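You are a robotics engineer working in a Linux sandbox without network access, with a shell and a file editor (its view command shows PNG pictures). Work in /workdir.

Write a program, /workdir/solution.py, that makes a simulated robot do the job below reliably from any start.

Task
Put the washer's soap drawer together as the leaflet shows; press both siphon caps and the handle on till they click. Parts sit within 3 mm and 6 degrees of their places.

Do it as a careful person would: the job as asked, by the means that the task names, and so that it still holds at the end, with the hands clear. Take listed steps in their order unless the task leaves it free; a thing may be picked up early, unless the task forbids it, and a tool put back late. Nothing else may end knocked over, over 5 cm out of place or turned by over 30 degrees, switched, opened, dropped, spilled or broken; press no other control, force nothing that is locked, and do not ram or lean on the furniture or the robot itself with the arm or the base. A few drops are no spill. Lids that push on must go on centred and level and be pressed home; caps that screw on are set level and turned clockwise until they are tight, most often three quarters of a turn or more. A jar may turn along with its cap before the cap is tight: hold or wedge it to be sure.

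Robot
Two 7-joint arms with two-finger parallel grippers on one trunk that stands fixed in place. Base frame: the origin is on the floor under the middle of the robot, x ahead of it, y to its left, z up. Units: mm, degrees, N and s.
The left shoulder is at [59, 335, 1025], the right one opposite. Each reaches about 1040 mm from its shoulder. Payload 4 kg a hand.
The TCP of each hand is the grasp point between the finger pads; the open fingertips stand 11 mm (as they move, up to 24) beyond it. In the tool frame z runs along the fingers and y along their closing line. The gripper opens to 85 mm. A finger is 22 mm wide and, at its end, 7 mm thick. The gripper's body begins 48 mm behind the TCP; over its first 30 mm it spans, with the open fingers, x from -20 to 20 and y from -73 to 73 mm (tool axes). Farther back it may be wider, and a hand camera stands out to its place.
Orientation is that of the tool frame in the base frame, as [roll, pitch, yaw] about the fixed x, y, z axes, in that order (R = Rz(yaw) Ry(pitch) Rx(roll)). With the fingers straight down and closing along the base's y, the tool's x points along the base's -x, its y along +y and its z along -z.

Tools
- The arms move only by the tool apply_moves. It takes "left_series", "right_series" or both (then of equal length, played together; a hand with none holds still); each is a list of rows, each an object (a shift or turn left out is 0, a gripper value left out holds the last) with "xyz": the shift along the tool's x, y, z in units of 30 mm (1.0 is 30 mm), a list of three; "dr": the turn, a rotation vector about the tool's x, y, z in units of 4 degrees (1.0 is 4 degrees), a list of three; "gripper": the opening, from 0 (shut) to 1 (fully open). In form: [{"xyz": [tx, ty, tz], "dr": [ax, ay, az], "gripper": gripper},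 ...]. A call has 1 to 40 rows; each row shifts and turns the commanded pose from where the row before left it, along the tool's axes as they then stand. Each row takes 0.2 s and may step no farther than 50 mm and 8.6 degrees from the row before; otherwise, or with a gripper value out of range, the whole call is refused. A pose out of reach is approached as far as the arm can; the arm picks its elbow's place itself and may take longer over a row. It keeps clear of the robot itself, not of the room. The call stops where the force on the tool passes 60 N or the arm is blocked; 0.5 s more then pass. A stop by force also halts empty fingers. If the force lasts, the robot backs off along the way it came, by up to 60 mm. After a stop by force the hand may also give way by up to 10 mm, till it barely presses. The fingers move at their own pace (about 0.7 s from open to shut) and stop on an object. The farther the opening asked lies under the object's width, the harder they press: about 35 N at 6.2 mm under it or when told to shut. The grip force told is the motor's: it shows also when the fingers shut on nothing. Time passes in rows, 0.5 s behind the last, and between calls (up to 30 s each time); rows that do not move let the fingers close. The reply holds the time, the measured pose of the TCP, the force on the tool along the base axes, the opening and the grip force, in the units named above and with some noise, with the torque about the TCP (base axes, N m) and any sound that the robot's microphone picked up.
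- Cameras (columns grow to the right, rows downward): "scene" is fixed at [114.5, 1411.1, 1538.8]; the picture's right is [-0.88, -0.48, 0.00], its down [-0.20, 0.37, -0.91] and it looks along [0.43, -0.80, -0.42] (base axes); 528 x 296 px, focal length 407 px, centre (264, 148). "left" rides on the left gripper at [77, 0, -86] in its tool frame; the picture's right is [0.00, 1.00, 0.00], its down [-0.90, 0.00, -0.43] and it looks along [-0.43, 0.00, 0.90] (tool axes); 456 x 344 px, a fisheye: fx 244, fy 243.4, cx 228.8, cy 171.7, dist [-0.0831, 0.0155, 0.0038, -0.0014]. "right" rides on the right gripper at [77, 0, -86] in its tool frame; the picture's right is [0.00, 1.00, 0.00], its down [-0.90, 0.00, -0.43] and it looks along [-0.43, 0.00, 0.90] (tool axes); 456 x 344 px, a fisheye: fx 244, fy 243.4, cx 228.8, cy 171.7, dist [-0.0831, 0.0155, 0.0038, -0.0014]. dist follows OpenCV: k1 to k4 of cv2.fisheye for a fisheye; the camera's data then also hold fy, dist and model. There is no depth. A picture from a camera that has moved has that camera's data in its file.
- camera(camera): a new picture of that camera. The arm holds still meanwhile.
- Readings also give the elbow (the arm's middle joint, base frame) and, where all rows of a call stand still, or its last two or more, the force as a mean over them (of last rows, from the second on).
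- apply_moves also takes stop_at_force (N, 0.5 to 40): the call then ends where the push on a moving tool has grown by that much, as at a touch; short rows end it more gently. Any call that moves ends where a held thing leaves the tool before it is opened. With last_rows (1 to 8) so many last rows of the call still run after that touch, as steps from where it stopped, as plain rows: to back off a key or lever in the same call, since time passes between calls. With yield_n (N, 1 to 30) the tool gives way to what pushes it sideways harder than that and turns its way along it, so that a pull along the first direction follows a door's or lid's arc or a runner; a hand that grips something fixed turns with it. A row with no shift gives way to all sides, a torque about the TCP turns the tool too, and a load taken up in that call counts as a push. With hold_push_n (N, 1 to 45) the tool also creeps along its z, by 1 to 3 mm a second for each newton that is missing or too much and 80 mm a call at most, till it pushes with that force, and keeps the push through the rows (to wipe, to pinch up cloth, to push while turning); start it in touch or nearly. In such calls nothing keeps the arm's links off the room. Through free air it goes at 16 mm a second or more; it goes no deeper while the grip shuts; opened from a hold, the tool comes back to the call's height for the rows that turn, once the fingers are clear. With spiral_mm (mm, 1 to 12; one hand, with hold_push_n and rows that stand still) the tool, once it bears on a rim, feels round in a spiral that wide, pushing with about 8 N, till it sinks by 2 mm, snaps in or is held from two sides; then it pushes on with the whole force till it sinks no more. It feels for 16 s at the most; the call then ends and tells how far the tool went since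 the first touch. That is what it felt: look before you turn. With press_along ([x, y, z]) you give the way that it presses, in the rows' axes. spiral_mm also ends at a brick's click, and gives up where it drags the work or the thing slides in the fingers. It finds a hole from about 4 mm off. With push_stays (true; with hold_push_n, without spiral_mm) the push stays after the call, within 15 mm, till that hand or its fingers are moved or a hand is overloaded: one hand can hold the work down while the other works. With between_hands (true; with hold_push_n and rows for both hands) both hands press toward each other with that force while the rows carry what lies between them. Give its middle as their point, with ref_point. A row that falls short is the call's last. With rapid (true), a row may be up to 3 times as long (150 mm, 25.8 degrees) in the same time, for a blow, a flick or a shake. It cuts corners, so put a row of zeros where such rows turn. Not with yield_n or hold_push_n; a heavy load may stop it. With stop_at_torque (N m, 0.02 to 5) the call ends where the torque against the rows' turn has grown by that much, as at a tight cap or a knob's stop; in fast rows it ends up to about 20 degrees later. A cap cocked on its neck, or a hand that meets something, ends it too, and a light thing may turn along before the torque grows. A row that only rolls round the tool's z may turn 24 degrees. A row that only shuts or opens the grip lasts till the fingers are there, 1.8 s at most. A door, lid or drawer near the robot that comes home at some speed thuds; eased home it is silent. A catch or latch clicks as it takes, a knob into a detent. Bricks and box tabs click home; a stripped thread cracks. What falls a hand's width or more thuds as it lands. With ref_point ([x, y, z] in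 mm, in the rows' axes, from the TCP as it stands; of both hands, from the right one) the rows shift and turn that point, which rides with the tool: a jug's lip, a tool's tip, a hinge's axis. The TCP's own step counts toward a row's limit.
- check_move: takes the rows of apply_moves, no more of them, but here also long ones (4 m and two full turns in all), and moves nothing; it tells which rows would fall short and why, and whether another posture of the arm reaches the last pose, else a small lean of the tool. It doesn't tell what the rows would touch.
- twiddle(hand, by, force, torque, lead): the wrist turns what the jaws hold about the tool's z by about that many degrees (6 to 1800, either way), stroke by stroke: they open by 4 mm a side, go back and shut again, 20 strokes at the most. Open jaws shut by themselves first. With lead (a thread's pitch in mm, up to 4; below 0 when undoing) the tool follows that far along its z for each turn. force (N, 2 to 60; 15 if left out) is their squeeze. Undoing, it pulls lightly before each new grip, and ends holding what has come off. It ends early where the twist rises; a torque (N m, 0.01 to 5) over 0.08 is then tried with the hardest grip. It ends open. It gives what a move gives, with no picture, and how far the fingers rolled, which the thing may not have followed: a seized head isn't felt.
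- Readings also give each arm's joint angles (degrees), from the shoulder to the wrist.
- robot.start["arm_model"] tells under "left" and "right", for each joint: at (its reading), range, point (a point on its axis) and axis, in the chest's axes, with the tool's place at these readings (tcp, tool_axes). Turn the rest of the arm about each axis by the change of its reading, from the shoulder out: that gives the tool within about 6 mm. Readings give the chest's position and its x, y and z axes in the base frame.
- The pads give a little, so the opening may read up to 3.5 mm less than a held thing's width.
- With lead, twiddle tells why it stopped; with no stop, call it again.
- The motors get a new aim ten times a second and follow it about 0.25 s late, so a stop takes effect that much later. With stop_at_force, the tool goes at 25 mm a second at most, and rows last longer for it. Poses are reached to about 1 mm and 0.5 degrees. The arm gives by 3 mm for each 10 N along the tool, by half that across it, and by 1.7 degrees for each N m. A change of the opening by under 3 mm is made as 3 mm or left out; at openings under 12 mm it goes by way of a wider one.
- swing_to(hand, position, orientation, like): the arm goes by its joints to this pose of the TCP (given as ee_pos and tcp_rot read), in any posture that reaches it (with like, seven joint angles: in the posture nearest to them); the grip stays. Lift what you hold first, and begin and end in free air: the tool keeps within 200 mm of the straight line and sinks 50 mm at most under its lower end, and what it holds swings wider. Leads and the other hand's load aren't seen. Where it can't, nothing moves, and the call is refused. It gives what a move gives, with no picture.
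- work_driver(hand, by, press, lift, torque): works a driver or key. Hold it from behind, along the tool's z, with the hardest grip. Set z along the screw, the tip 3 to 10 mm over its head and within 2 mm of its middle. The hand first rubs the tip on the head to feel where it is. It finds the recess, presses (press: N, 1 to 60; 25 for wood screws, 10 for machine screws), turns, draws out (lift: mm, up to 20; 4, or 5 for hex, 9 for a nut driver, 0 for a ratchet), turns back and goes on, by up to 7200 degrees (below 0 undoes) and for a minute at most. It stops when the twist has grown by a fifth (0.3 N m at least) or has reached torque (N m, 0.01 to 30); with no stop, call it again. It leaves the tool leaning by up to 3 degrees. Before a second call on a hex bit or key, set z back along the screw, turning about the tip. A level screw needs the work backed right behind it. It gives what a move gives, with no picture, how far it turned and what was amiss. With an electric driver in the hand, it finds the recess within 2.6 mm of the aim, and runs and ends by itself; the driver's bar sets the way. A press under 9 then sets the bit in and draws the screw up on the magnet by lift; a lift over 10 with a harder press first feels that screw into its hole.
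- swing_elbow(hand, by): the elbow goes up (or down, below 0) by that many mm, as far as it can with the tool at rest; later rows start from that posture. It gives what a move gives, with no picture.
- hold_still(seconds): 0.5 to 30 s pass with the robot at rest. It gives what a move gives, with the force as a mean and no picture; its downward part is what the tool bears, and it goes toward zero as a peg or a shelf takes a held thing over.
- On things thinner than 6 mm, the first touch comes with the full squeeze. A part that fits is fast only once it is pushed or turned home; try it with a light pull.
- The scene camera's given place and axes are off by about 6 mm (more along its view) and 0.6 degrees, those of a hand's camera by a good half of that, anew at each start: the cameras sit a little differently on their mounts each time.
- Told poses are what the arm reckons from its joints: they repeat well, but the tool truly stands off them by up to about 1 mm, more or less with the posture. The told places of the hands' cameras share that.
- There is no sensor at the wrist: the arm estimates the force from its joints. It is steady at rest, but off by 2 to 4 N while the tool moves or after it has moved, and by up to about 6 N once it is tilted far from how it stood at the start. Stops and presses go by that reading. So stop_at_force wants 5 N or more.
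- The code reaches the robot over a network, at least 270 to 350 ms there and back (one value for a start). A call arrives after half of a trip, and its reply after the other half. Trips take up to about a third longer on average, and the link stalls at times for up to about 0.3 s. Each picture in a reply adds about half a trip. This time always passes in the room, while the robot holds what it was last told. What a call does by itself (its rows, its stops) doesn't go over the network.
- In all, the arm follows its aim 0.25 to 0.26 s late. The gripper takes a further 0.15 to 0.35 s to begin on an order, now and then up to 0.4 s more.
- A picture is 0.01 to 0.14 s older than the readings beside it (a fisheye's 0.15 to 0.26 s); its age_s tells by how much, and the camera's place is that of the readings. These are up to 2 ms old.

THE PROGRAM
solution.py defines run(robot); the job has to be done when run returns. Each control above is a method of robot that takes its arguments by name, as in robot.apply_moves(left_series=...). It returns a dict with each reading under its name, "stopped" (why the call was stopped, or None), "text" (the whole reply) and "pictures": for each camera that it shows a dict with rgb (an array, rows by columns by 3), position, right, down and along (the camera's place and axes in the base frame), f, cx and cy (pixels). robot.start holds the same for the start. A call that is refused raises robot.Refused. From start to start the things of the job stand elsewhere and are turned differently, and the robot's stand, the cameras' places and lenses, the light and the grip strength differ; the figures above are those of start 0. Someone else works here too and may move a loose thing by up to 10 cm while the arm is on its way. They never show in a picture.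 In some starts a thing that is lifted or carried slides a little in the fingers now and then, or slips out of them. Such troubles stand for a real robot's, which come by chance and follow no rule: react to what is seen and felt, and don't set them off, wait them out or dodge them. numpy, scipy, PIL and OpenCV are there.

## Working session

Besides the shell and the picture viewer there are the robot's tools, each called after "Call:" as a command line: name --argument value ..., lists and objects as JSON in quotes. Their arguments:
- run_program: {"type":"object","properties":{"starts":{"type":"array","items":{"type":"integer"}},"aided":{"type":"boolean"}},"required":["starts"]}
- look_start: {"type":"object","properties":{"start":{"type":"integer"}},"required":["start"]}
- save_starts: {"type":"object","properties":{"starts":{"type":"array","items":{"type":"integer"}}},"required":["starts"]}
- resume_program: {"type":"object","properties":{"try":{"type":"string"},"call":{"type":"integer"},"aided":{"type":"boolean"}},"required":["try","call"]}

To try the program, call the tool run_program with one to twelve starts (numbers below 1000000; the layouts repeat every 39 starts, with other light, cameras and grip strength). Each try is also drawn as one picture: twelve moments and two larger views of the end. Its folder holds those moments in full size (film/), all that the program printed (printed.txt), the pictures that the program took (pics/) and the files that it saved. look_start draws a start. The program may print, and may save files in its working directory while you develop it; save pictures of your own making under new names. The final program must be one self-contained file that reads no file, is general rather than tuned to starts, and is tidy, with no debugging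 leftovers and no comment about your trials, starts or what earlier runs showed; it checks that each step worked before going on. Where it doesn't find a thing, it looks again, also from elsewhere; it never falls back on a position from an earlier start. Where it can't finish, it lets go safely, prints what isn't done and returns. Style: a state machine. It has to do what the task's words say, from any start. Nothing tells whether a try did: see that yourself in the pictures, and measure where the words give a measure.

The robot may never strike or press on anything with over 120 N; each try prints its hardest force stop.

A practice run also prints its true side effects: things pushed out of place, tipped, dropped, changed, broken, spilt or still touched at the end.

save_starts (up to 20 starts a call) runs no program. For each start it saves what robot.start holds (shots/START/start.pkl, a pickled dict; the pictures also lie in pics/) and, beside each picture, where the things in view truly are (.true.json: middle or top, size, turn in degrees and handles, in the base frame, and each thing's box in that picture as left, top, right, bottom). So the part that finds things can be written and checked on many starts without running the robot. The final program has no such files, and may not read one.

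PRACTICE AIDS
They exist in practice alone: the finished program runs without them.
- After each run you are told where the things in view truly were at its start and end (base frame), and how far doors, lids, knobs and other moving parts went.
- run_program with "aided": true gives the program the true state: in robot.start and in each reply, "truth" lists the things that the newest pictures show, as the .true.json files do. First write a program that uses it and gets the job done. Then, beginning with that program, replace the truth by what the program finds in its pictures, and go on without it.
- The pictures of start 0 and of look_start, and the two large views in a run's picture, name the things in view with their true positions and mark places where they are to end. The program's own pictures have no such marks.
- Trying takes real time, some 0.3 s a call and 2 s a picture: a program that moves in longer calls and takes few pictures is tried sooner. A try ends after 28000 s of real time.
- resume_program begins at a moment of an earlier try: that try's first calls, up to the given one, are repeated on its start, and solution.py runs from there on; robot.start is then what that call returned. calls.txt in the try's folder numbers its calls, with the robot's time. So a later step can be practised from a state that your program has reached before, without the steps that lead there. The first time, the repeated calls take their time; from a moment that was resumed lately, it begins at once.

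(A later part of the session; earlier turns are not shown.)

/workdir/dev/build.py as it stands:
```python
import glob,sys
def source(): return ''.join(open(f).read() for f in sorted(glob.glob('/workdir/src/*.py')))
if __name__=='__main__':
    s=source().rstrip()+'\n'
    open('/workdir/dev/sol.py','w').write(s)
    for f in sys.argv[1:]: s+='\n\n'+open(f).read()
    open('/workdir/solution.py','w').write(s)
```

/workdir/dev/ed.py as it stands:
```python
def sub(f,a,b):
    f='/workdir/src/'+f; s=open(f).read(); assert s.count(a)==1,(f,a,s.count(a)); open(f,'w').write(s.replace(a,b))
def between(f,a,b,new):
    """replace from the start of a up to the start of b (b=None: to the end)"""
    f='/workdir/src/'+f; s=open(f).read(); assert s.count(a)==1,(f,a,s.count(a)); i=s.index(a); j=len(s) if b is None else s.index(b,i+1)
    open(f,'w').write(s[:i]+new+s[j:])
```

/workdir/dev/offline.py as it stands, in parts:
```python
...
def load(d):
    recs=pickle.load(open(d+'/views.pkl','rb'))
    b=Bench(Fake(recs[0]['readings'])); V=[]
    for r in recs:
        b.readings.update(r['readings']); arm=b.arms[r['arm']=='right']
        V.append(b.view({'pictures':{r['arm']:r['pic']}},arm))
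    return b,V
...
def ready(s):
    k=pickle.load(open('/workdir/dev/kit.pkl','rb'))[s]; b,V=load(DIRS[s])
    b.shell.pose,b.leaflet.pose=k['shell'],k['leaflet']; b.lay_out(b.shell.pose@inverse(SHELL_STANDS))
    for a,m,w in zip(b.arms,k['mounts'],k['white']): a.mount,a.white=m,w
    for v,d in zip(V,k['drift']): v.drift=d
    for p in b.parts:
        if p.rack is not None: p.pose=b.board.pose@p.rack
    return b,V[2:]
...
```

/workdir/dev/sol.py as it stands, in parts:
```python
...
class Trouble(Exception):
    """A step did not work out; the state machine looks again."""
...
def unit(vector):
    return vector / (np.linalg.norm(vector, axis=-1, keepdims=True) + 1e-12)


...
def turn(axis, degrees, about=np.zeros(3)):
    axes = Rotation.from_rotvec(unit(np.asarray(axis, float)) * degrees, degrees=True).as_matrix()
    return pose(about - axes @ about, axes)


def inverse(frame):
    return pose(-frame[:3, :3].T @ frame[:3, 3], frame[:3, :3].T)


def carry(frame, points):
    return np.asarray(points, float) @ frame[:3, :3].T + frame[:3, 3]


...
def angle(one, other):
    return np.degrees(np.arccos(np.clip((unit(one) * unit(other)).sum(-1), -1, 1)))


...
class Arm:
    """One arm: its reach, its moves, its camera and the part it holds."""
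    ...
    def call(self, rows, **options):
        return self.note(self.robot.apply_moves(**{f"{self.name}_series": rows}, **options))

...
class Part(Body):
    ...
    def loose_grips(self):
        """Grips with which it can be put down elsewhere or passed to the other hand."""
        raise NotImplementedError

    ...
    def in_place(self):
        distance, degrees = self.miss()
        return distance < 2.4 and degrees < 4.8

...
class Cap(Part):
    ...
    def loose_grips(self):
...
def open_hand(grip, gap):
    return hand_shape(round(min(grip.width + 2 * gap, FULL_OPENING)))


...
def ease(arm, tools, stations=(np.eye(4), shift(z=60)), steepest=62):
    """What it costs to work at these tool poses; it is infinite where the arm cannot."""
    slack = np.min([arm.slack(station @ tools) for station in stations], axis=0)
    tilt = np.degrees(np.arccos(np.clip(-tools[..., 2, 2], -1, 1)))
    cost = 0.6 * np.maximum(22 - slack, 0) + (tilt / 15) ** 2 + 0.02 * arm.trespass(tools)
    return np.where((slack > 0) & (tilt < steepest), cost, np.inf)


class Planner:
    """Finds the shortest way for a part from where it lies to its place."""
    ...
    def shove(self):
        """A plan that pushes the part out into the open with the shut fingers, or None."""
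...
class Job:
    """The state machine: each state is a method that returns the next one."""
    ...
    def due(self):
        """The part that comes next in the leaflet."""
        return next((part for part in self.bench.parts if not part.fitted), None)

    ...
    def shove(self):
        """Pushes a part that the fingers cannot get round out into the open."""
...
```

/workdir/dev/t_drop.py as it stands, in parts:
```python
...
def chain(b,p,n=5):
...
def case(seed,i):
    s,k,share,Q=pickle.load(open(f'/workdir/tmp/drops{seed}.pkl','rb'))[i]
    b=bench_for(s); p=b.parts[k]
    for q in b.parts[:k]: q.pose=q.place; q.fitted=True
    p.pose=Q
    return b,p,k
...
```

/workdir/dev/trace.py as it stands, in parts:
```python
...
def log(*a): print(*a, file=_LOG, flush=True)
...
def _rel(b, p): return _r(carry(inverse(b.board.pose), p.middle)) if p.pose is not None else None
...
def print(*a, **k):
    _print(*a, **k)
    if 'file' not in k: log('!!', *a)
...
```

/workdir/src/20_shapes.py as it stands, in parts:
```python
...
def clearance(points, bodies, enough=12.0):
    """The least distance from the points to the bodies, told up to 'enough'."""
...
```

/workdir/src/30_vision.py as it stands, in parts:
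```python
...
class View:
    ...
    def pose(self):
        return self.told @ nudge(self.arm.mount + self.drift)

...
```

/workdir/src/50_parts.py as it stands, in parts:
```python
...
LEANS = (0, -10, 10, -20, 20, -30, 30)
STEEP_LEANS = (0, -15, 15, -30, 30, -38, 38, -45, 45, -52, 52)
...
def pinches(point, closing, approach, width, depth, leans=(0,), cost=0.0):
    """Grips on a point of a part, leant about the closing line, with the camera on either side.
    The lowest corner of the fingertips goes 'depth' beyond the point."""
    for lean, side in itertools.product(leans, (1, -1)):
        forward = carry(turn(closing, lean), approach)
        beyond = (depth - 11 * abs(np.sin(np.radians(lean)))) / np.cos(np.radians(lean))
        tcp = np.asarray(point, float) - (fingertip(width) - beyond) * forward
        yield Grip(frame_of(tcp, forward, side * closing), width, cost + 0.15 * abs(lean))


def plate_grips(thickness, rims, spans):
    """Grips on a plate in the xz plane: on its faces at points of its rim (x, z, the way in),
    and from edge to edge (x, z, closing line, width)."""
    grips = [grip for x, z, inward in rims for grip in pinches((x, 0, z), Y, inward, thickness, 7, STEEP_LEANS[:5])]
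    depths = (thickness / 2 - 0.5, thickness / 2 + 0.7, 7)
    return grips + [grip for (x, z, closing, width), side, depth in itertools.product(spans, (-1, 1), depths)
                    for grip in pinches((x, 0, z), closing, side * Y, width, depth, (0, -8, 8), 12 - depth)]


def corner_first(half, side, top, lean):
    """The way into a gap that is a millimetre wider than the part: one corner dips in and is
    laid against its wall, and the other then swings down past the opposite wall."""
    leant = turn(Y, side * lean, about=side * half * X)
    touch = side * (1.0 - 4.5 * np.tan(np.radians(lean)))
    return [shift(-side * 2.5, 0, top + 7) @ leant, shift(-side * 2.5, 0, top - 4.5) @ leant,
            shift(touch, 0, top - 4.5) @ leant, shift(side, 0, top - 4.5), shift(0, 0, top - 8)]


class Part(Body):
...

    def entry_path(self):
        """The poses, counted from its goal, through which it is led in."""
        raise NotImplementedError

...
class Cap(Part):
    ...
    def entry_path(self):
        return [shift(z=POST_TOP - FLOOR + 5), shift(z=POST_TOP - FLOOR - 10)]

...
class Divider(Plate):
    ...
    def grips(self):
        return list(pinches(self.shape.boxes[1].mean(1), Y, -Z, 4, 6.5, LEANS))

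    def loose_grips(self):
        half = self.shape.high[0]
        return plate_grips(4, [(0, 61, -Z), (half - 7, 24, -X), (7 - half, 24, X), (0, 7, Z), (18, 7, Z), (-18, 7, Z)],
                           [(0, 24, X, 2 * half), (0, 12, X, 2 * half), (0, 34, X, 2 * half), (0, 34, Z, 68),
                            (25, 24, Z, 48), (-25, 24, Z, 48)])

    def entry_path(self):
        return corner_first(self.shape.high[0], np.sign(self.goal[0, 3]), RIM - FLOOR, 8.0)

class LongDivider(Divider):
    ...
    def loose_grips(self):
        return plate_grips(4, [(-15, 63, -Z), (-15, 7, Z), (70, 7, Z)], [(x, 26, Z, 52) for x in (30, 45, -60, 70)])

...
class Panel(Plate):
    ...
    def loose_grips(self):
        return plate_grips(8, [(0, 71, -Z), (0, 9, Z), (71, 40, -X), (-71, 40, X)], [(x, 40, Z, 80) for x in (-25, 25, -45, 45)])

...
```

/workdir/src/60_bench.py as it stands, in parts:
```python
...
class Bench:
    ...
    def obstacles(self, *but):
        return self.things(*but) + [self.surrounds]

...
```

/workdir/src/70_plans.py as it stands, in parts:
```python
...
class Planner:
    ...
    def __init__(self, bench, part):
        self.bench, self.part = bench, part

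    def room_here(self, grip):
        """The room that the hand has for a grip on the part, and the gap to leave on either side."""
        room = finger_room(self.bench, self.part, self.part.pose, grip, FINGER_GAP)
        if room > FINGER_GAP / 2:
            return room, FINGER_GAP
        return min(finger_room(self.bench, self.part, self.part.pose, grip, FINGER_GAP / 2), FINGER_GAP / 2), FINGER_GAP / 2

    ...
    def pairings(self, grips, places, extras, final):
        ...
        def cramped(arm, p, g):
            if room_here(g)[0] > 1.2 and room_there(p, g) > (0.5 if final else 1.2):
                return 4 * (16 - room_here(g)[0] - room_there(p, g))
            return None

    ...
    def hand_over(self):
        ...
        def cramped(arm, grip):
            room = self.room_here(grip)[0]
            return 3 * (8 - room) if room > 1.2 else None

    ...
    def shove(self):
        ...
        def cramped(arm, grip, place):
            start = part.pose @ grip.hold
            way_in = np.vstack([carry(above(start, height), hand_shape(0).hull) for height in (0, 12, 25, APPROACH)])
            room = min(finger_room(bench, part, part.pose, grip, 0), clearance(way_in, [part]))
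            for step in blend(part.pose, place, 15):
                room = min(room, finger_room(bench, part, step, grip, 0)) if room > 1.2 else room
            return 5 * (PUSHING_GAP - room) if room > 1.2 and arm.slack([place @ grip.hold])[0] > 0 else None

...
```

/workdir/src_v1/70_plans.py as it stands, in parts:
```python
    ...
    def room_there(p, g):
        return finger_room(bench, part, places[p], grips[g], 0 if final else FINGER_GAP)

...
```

```bash
cd /workdir/dev; export OMP_NUM_THREADS=1 OPENBLAS_NUM_THREADS=1; sed -n 150,185p ../src/20_shapes.py | head -40; cat > /tmp/e.py <<'EOF'
import sys; sys.path.insert(0,'/workdir/dev')
from ed import *
P='50_parts.py'
between(P,"def plate_grips(","def corner_first(",'''def plate_grips(thickness, rims, spans):
    """Grips on a plate in the xz plane: on its faces at points 7 mm inside its rim (x, z, the way in),
    and from edge to edge (x, z, closing line, width).  The firmest cost least."""
    grips = [grip for (x, z, inward), depth in itertools.product(rims, (7, 1))
             for grip in pinches((x, 0, z), Y, inward, thickness, depth, STEEP_LEANS[:7], 1.5 * (7 - depth))]
    bites = ((thickness / 2 - 0.5, (0, -8, 8)), (thickness / 2 + 0.7, (0, -8, 8)), (7, STEEP_LEANS[:7]))
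    return grips + [grip for (x, z, closing, width), side, (depth, leans) in itertools.product(spans, (-1, 1), bites)
                    for grip in pinches((x, 0, z), closing, side * Y, width, depth, leans,
                                        11 - depth + 0.1 * np.hypot(x, z - 28))]


''')
between(P,"        half = self.shape.high[0]\n        return plate_grips(4","    def entry_path(self):",'''        half = self.shape.high[0]
        rims = [(0, 61, -Z), (0, 7, Z)] + [rim for side in (-1, 1) for rim in (
            (side * (half - 7), 24, -side * X), (side * (half - 7), 41, -Z - side * X), (side * 18, 7, Z))]
        return plate_grips(4, rims, [(0, z, X, 2 * half) for z in (3, 12, 24, 34, 45)] + [(0, z, X, 25) for z in (61, 67)]
                           + [(x, 34, Z, 68) for x in (-10, 0, 10)] + [(x, 24, Z, 48) for x in (-31, -25, 25, 31)])

''')
sub(P,"        return plate_grips(4, [(-15, 63, -Z), (-15, 7, Z), (70, 7, Z)], [(x, 26, Z, 52) for x in (30, 45, -60, 70)])",
'''        rims = [(-15, 63, -Z), (-15, 7, Z), (70, 7, Z), (108, 26, -X), (-108, 26, X)] + [(x, 45, -Z) for x in (-66, 60)]
        return plate_grips(4, rims, [(x, 26, Z, 52) for x in (-105, -66, 30, 58, 80, 105)] + [(-15, 35, Z, 70)])''')
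sub(P,"[(x, 40, Z, 80) for x in (-25, 25, -45, 45)])","[(x, 40, Z, 80) for x in (-70, -45, -25, 25, 45, 70)])")
sub(P,"forward = carry(turn(closing, lean), approach)","forward = carry(turn(closing, lean), unit(approach))")
L='70_plans.py'
sub(L,"        self.bench, self.part = bench, part\n","        self.bench, self.part = bench, part\n        self.least_room = max(1.2 - 0.3 * bench.unrest, 0.3)\n")
import re
s=open('/workdir/src/'+L).read()
s=s.replace("room_here(g)[0] > 1.2 and room_there(p, g) > (0.5 if final else 1.2)","room_here(g)[0] > self.least_room and room_there(p, g) > (0.5 if final else 1.2)")
s=s.replace("if room > 1.2 else None","if room > self.least_room else None").replace("if room > 1.2 else room","if room > self.least_room else room").replace("if room > 1.2 and arm.slack","if room > self.least_room and arm.slack")
open('/workdir/src/'+L,'w').write(s)
EOF
python3 /tmp/e.py; (timeout 575 python3 t_drop.py 1 0/1 68 21 37 42 71 87 > ../tmp/r1 &  timeout 575 python3 t_drop.py 2 0/1 21 24 27 3 42 17 23 56 > ../tmp/r2; wait); cut -c1-200 ../tmp/r1 ../tmp/r2
```

```text
    def __init__(self, shape, place, colour=None):
        self.shape, self.pose, self.colour = shape, place, colour

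    @property
    def middle(self):
        return carry(self.pose, self.shape.middle)

    def entry(self, eye, rays, grown=0.0):
        return self.shape.entry(carry(inverse(self.pose), eye), rays @ self.pose[:3, :3], grown)


def clearance(points, bodies, enough=12.0):
    """The least distance from the points to the bodies, told up to 'enough'."""
    least = enough
    for body in bodies:
        local = carry(inverse(body.pose), points)
        local = local[((local > body.shape.low - least) & (local < body.shape.high + least)).all(1)]
        if len(local):
            least = min(least, body.shape.distance(local).min())
    return least


def mirrored(boxes, axis):
    boxes = np.array(boxes, float).reshape(-1, 3, 2)
    twins = boxes.copy()
    twins[:, axis] *= -1
    return [box.ravel() for box in np.vstack([boxes, twins])]


def cheeks(x, y, length, inner, outer, height, along=0):
    """Two blocks with a gap between them that runs along x (0) or y (1)."""
    spans = [[(-length / 2, length / 2), (side * inner, side * outer)] for side in (-1, 1)]
    return [(*np.add(span[along], x), *np.add(span[1 - along], y), *height) for span in spans]


# ------------------------------------------------------------------ the drawings of the kit
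1 68 3 [ 79. -85.  32.] [0.7 0.6 0.3] r w0 t0/0 r1.2 5s > r w0 t15/15 r8.0 3s > r w0 t0/0 r1.2 3s > r w0 t15/15 r8.0 3s > r w0 t0/0 r1.2 3s > NO PLAN (endless)
1 21 4 [   7. -171.   18.] [ 0.   0.9 -0.5] l w63 t1/35 r8.0 1s pass
1 37 4 [ -26. -226.   32.] [-0.   0.4 -0.9] r w63 t54/48 r8.0 3s pass
1 42 5 [ 81. -76.  30.] [0.6 0.6 0.5] l w48 t32/21 r3.3 2s pass
1 71 6 [86. 37. 28.] [ 0.5 -0.7  0.5] l w0 t0/0 r1.2 11s > NO PLAN
1 87 6 [96.  5. 57.] [-0.2  1.   0.2] r w63 t13/47 r2.9 6s pass
2 21 2 [-27. -22.  34.] [-0.  -0.3 -1. ] NO PLAN
2 24 2 [-50. -20.   8.] [ 0. -1.  0.] r w52 t38/54 r3.0 5s pass
2 27 2 [-61. -18.   9.] [-0.  -1.   0.1] r w0 t0/0 r8.0 10s > l w0 t0/0 r4.2 11s > r w0 t0/0 r8.0 10s > l w0 t0/0 r4.2 9s > r w0 t0/0 r8.0 10s > NO PLAN (endless)
2 3 2 [-46. -19.  24.] [ 0.  -0.9 -0.5] NO PLAN
2 42 2 [-50. -15.   8.] [ 0. -1.  0.] NO PLAN
2 17 8 [ 40. 159.  17.] [ 0.   1.  -0.2] l w80 t16/39 r1.9 1s pass
2 23 8 [ 85. 162.  13.] [ 0.   1.  -0.1] r w80 t8/57 r2.4 3s pass
2 56 8 [ 48. 152.   8.] [ 0. -1.  0.] r w80 t30/30 r1.6 4s pass
```

```bash
cd /workdir/dev; export OMP_NUM_THREADS=1 OPENBLAS_NUM_THREADS=1; cat > t_why.py <<'EOF'
from t_drop import *
seed=sys.argv[1]
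for i in map(int,sys.argv[2:]):
    b,p,k=case(seed,i); b.unrest=3; P=Planner(b,p); G=p.loose_grips()
    print('case',i,p.name,'board',b.board.pose[:2,3],'mid',carry(inverse(b.board.pose),p.middle).round(),'axes',p.pose[:3,:3].T.round(2).tolist())
    E=np.min([ease(a,p.pose@np.array([g.hold for g in G])) for a in b.arms],0)
    rows=[]
    for g,e in zip(G,E):
        t=p.pose@g.hold
        if t[2,2]>-0.3: continue
        pts=carry(t,open_hand(g,2.5).hull); bodies=b.obstacles(p); c=[clearance(pts,[q],8) for q in bodies]; q=bodies[int(np.argmin(c))]
        rows.append((round(float(min(c)),1),round(float(P.room_here(g)[0]),1),g.width,g.hold[:3,3].round().tolist(),int(angle(t[:3,2],-Z)),round(float(e)),) if np.isfinite(e) else None)
        if rows[-1]: rows[-1]+=(getattr(q,'name',[n for n,v in vars(b).items() if v is q]),)
    rows=[r for r in rows if r]
    for r in sorted(rows,key=lambda r:-r[0])[:7]: print('  ',r)
EOF
python3 t_why.py 2 21 3 27 42; python3 t_why.py 1 68 71
```

```text
case 21 long divider board [578. -50.] mid [-27. -22.  34.] axes [[0.05, 1.0, 0.0], [-0.96, 0.05, 0.26], [0.26, -0.01, 0.96]]
   (1.5, 1.5, 4, [-22.0, 0.0, 88.0], 21, 2, ['shell'])
   (1.5, 1.5, 4, [-22.0, 0.0, 88.0], 21, 2, ['shell'])
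   (1.5, 1.5, 4, [-8.0, 0.0, 88.0], 21, 7, ['shell'])
   (1.5, 1.5, 4, [-8.0, 0.0, 88.0], 21, 7, ['shell'])
   (1.5, 1.5, 4, [-30.0, 0.0, 88.0], 33, 5, ['shell'])
   (1.5, 1.5, 4, [-30.0, 0.0, 88.0], 33, 5, ['shell'])
   (1.5, 1.5, 4, [-0.0, 0.0, 88.0], 33, 5, ['shell'])
case 3 long divider board [578. -50.] mid [-46. -19.  24.] axes [[0.02, 1.0, -0.0], [-0.51, 0.01, 0.86], [0.86, -0.01, 0.51]]
   (0.6, 0.0, 52, [-102.0, 20.0, 26.0], 31, 14, ['board'])
   (0.6, 0.0, 52, [-102.0, 20.0, 26.0], 31, 13, ['board'])
   (0.6, 0.0, 52, [-108.0, 20.0, 26.0], 31, 11, ['board'])
   (0.6, 0.0, 52, [-63.0, 20.0, 26.0], 31, 11, ['board'])
   (0.6, 0.0, 52, [-63.0, 20.0, 26.0], 31, 14, ['board'])
   (0.6, 0.0, 52, [-69.0, 20.0, 26.0], 31, 8, ['board'])
   (0.6, 0.0, 52, [33.0, 20.0, 26.0], 31, 6, ['board'])
case 27 long divider board [578.  50.] mid [-61. -18.   9.] axes [[-0.0, 1.0, 0.0], [0.14, 0.0, 0.99], [0.99, 0.0, -0.14]]
   (-0.4, 0.0, 52, [117.0, 16.0, 26.0], 38, 7, ['board'])
   (-0.4, 0.0, 52, [117.0, 16.0, 26.0], 38, 7, ['board'])
   (-1.6, 0.0, 52, [-117.0, 16.0, 26.0], 38, 7, ['shell'])
   (-1.6, 0.0, 52, [-117.0, 16.0, 26.0], 38, 7, ['shell'])
   (-1.6, -1.6, 52, [-66.0, 19.0, 26.0], 8, 0, ['shell'])
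   (-1.6, -1.6, 52, [-66.0, 19.0, 26.0], 8, 0, ['shell'])
   (-1.7, -1.7, 52, [-105.0, 19.0, 26.0], 8, 0, ['shell'])
case 42 long divider board [578. -50.] mid [-50. -15.   8.] axes [[0.07, 1.0, -0.0], [0.0, 0.0, 1.0], [1.0, -0.07, -0.0]]
   (-1.0, -1.0, 52, [-117.0, 16.0, 26.0], 37, 9, ['shell'])
   (-1.0, -1.0, 52, [-117.0, 16.0, 26.0], 37, 9, ['shell'])
   (-1.4, -1.4, 52, [33.0, 20.0, 26.0], 8, 0, ['shell'])
   (-1.4, -1.4, 52, [33.0, 20.0, 26.0], 8, 0, ['shell'])
   (-1.4, -1.4, 52, [33.0, 19.0, 26.0], 8, 0, ['shell'])
   (-1.4, -1.4, 52, [33.0, 19.0, 26.0], 8, 0, ['shell'])
   (-1.5, -1.5, 52, [-75.0, 16.0, 26.0], 29, 11, ['shell'])
case 68 short divider board [628. -50.] mid [ 79. -85.  32.] axes [[0.6, -0.31, -0.74], [-0.78, -0.02, -0.63], [0.18, 0.95, -0.25]]
   (-1.6, -1.6, 4, [-37.0, 0.0, -18.0], 49, 24, 'long divider')
   (-1.7, -1.7, 4, [-49.0, 0.0, 9.0], 40, 16, 'long divider')
   (-1.8, -1.8, 4, [-43.0, 0.0, 19.0], 38, 11, 'long divider')
   (-1.8, -1.8, 4, [-43.0, 0.0, 19.0], 38, 16, 'long divider')
   (-1.8, -1.8, 4, [-32.0, 0.0, -12.0], 49, 24, 'long divider')
   (-1.8, -1.8, 4, [-33.0, 0.0, -18.0], 54, 21, 'long divider')
   (-1.9, -1.9, 4, [-14.0, 0.0, -12.0], 49, 23, ['shell'])
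case 71 gel flap board [478.  50.] mid [86. 37. 28.] axes [[0.02, 0.86, -0.51], [0.58, 0.41, 0.71], [0.82, -0.31, -0.49]]
   (-1.7, -1.7, 4, [-49.0, 0.0, 17.0], 51, 22, 'short divider')
   (-1.7, -1.7, 4, [-25.0, 0.0, -18.0], 52, 22, ['shell'])
   (-1.7, -2.0, 48, [-31.0, 14.0, 24.0], 45, 19, ['shell'])
   (-1.7, -1.7, 48, [-31.0, 14.0, 24.0], 45, 19, ['shell'])
   (-1.8, -1.8, 4, [-19.0, 0.0, -18.0], 45, 14, 'long divider')
   (-1.8, -1.8, 4, [-19.0, 0.0, -18.0], 45, 14, 'long divider')
   (-1.8, -1.8, 4, [-43.0, 0.0, 13.0], 46, 21, 'short divider')
```

```bash
cd /workdir/dev; export OMP_NUM_THREADS=1 OPENBLAS_NUM_THREADS=1; cat > /tmp/e.py <<'EOF'
import sys; sys.path.insert(0,'/workdir/dev')
from ed import *
sub('50_parts.py',"        return list(pinches(self.shape.boxes[1].mean(1), Y, -Z, 4, 6.5, LEANS))",
"""        tab = self.shape.boxes[1].mean(1)
        return list(pinches(tab, Y, -Z, 4, 6.5, LEANS)) + list(pinches(tab, Y, -Z, 4, -1, LEANS[:5], 25))""")
EOF
python3 /tmp/e.py; cat > /tmp/t.py <<'EOF'
import sys; sys.path.insert(0,'/workdir/dev')
from t_drop import *
b,p,k=case('2',21); print(chain(b,p))
b,p,k=case('2',27); b.unrest=0
for _ in range(3):
    pl=Planner(b,p).shove(); p.pose=pl.place; print(carry(inverse(b.board.pose),p.middle).round())
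    P=Planner(b,p); G=p.loose_grips(); R=np.array([P.room_here(g)[0] for g in G]); print([(G[i].width,G[i].hold[:3,3].round().tolist(),round(R[i],1)) for i in np.argsort(-R)[:4]], (R>1.2).sum())
EOF
python3 /tmp/t.py
```

```text
r w4 t15/0 r1.4 1s
[-61.   2.   9.]
[(52, [21.0, -16.0, 26.0], np.float64(0.0)), (52, [67.0, 16.0, 26.0], np.float64(0.0)), (52, [67.0, 16.0, 26.0], np.float64(0.0)), (52, [54.0, 16.0, 26.0], np.float64(0.0))] 0
[-61. -18.   9.]
[(52, [21.0, -16.0, 26.0], np.float64(0.0)), (52, [67.0, 16.0, 26.0], np.float64(0.0)), (52, [67.0, 16.0, 26.0], np.float64(0.0)), (52, [54.0, 16.0, 26.0], np.float64(0.0))] 0
[-61.   2.   9.]
[(52, [21.0, -16.0, 26.0], np.float64(0.0)), (52, [67.0, 16.0, 26.0], np.float64(0.0)), (52, [67.0, 16.0, 26.0], np.float64(0.0)), (52, [54.0, 16.0, 26.0], np.float64(0.0))] 0
```

```bash
cd /workdir/runs; grep -h -B1 "left the fingers" 03[69]_*/log.txt 042_*/log.txt 043_*/log.txt | grep -v "^--" | sed 's/F \[.*stopped in/ /; s/(.* hand).*//' | paste - - | cut -c1-140
```

```text
   call l 40    row 10 	!! set_down: the siphon cap left the fingers
   call r 7 {'stop_at_force': 20}   row 6 	!! take: the gel flap left the fingers
   call r 23 {'stop_at_force': 12}   row 17 	!! fit: the sieve left the fingers
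   call l 19    row 10 	!! aim: the siphon cap left the fingers
   call l 19    row 12 	!! aim: the siphon cap left the fingers
   call r 7 {'stop_at_force': 20}   row 7 	!! take: the gel flap left the fingers
   call l 13    row 13 	!! aim: the handle left the fingers
   call l 40    row 17 	!! set_down: the handle left the fingers
   call l 13    row 5 	!! aim: the front panel left the fingers
   call r 7 {'stop_at_force': 11}   row 6 	!! take: the short divider left the fingers
   call r 7 {'stop_at_force': 11}   row 7 	!! take: the long divider left the fingers
   call r 7 {'stop_at_force': 11}   row 7 	!! take: the short divider left the fingers
   call l 27    row 9 	!! aim: the handle left the fingers
   call r 21    row 14 	!! aim: the gel flap left the fingers
   call r 30    row 22 	!! pass_on: the gel flap left the fingers
   call r 35    row 15 	!! set_down: the siphon cap left the fingers
   call r 21    row 10 	!! aim: the gel flap left the fingers
   call r 33    row 14 	!! set_down: the siphon cap left the fingers
   call l 7 {'stop_at_force': 11}   row 6 	!! take: the front panel left the fingers
```

```bash
cd /workdir/dev; cat > x_drop.py <<'EOF'


# ---- practice only: let parts fall on their way, to try the recovery
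_DROPPED = set(); _RNG = [None]
_move = Arm.move
def _dropping_move(arm, poses, *a, **k):
    job = _JOB[0]
    if _RNG[0] is None: _RNG[0] = np.random.default_rng(int(arm.readings['time_s'] * 1000))
    R = _RNG[0]
    if arm.load and sys._getframe(1).f_code.co_name == 'go' and id(arm.load) not in _DROPPED and len(poses) > 4:
        if R.random() < (0.3 if isinstance(arm.load, (Cap, Handle)) else 0.75):
            _DROPPED.add(id(arm.load))
            rows = arm.rows(poses, 45.0, 8.4); n = int(R.integers(3, len(rows)))
            for i in range(0, n - 2, 40): arm.call(rows[i:min(i + 40, n - 2)])
            rows[n - 2]['gripper'] = min((arm.opening + 14) / 85, 1)
            arm.call(rows[n - 2:n + 1] + [{}, {}]); arm.call([{'gripper': 0}, {}, {}]); arm.aim = arm.tool
            log('## DROP', arm.load.name, n, len(rows), _rel(job.bench, arm.load))
            raise Trouble(f"the {arm.load.name} was let fall")
    return _move(arm, poses, *a, **k)
Arm.move = _dropping_move
_choose = Job.choose_part
def choose_part(job):
    if (job.worn_out or job.bench.unrest >= 6) and job.due is not None and not any(a.load for a in job.bench.arms):
        print('FATAL', job.due.name); job.due.fitted = True; job.bench.unrest = job.moves = 0
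        if sum(1 for p in job.bench.parts if p.fitted and not (p.pose is not None and p.in_place())) > 2: return job.finish
    return _choose(job)
Job.choose_part = choose_part
EOF
python3 build.py trace.py x_drop.py
```

```text
(no output)
```

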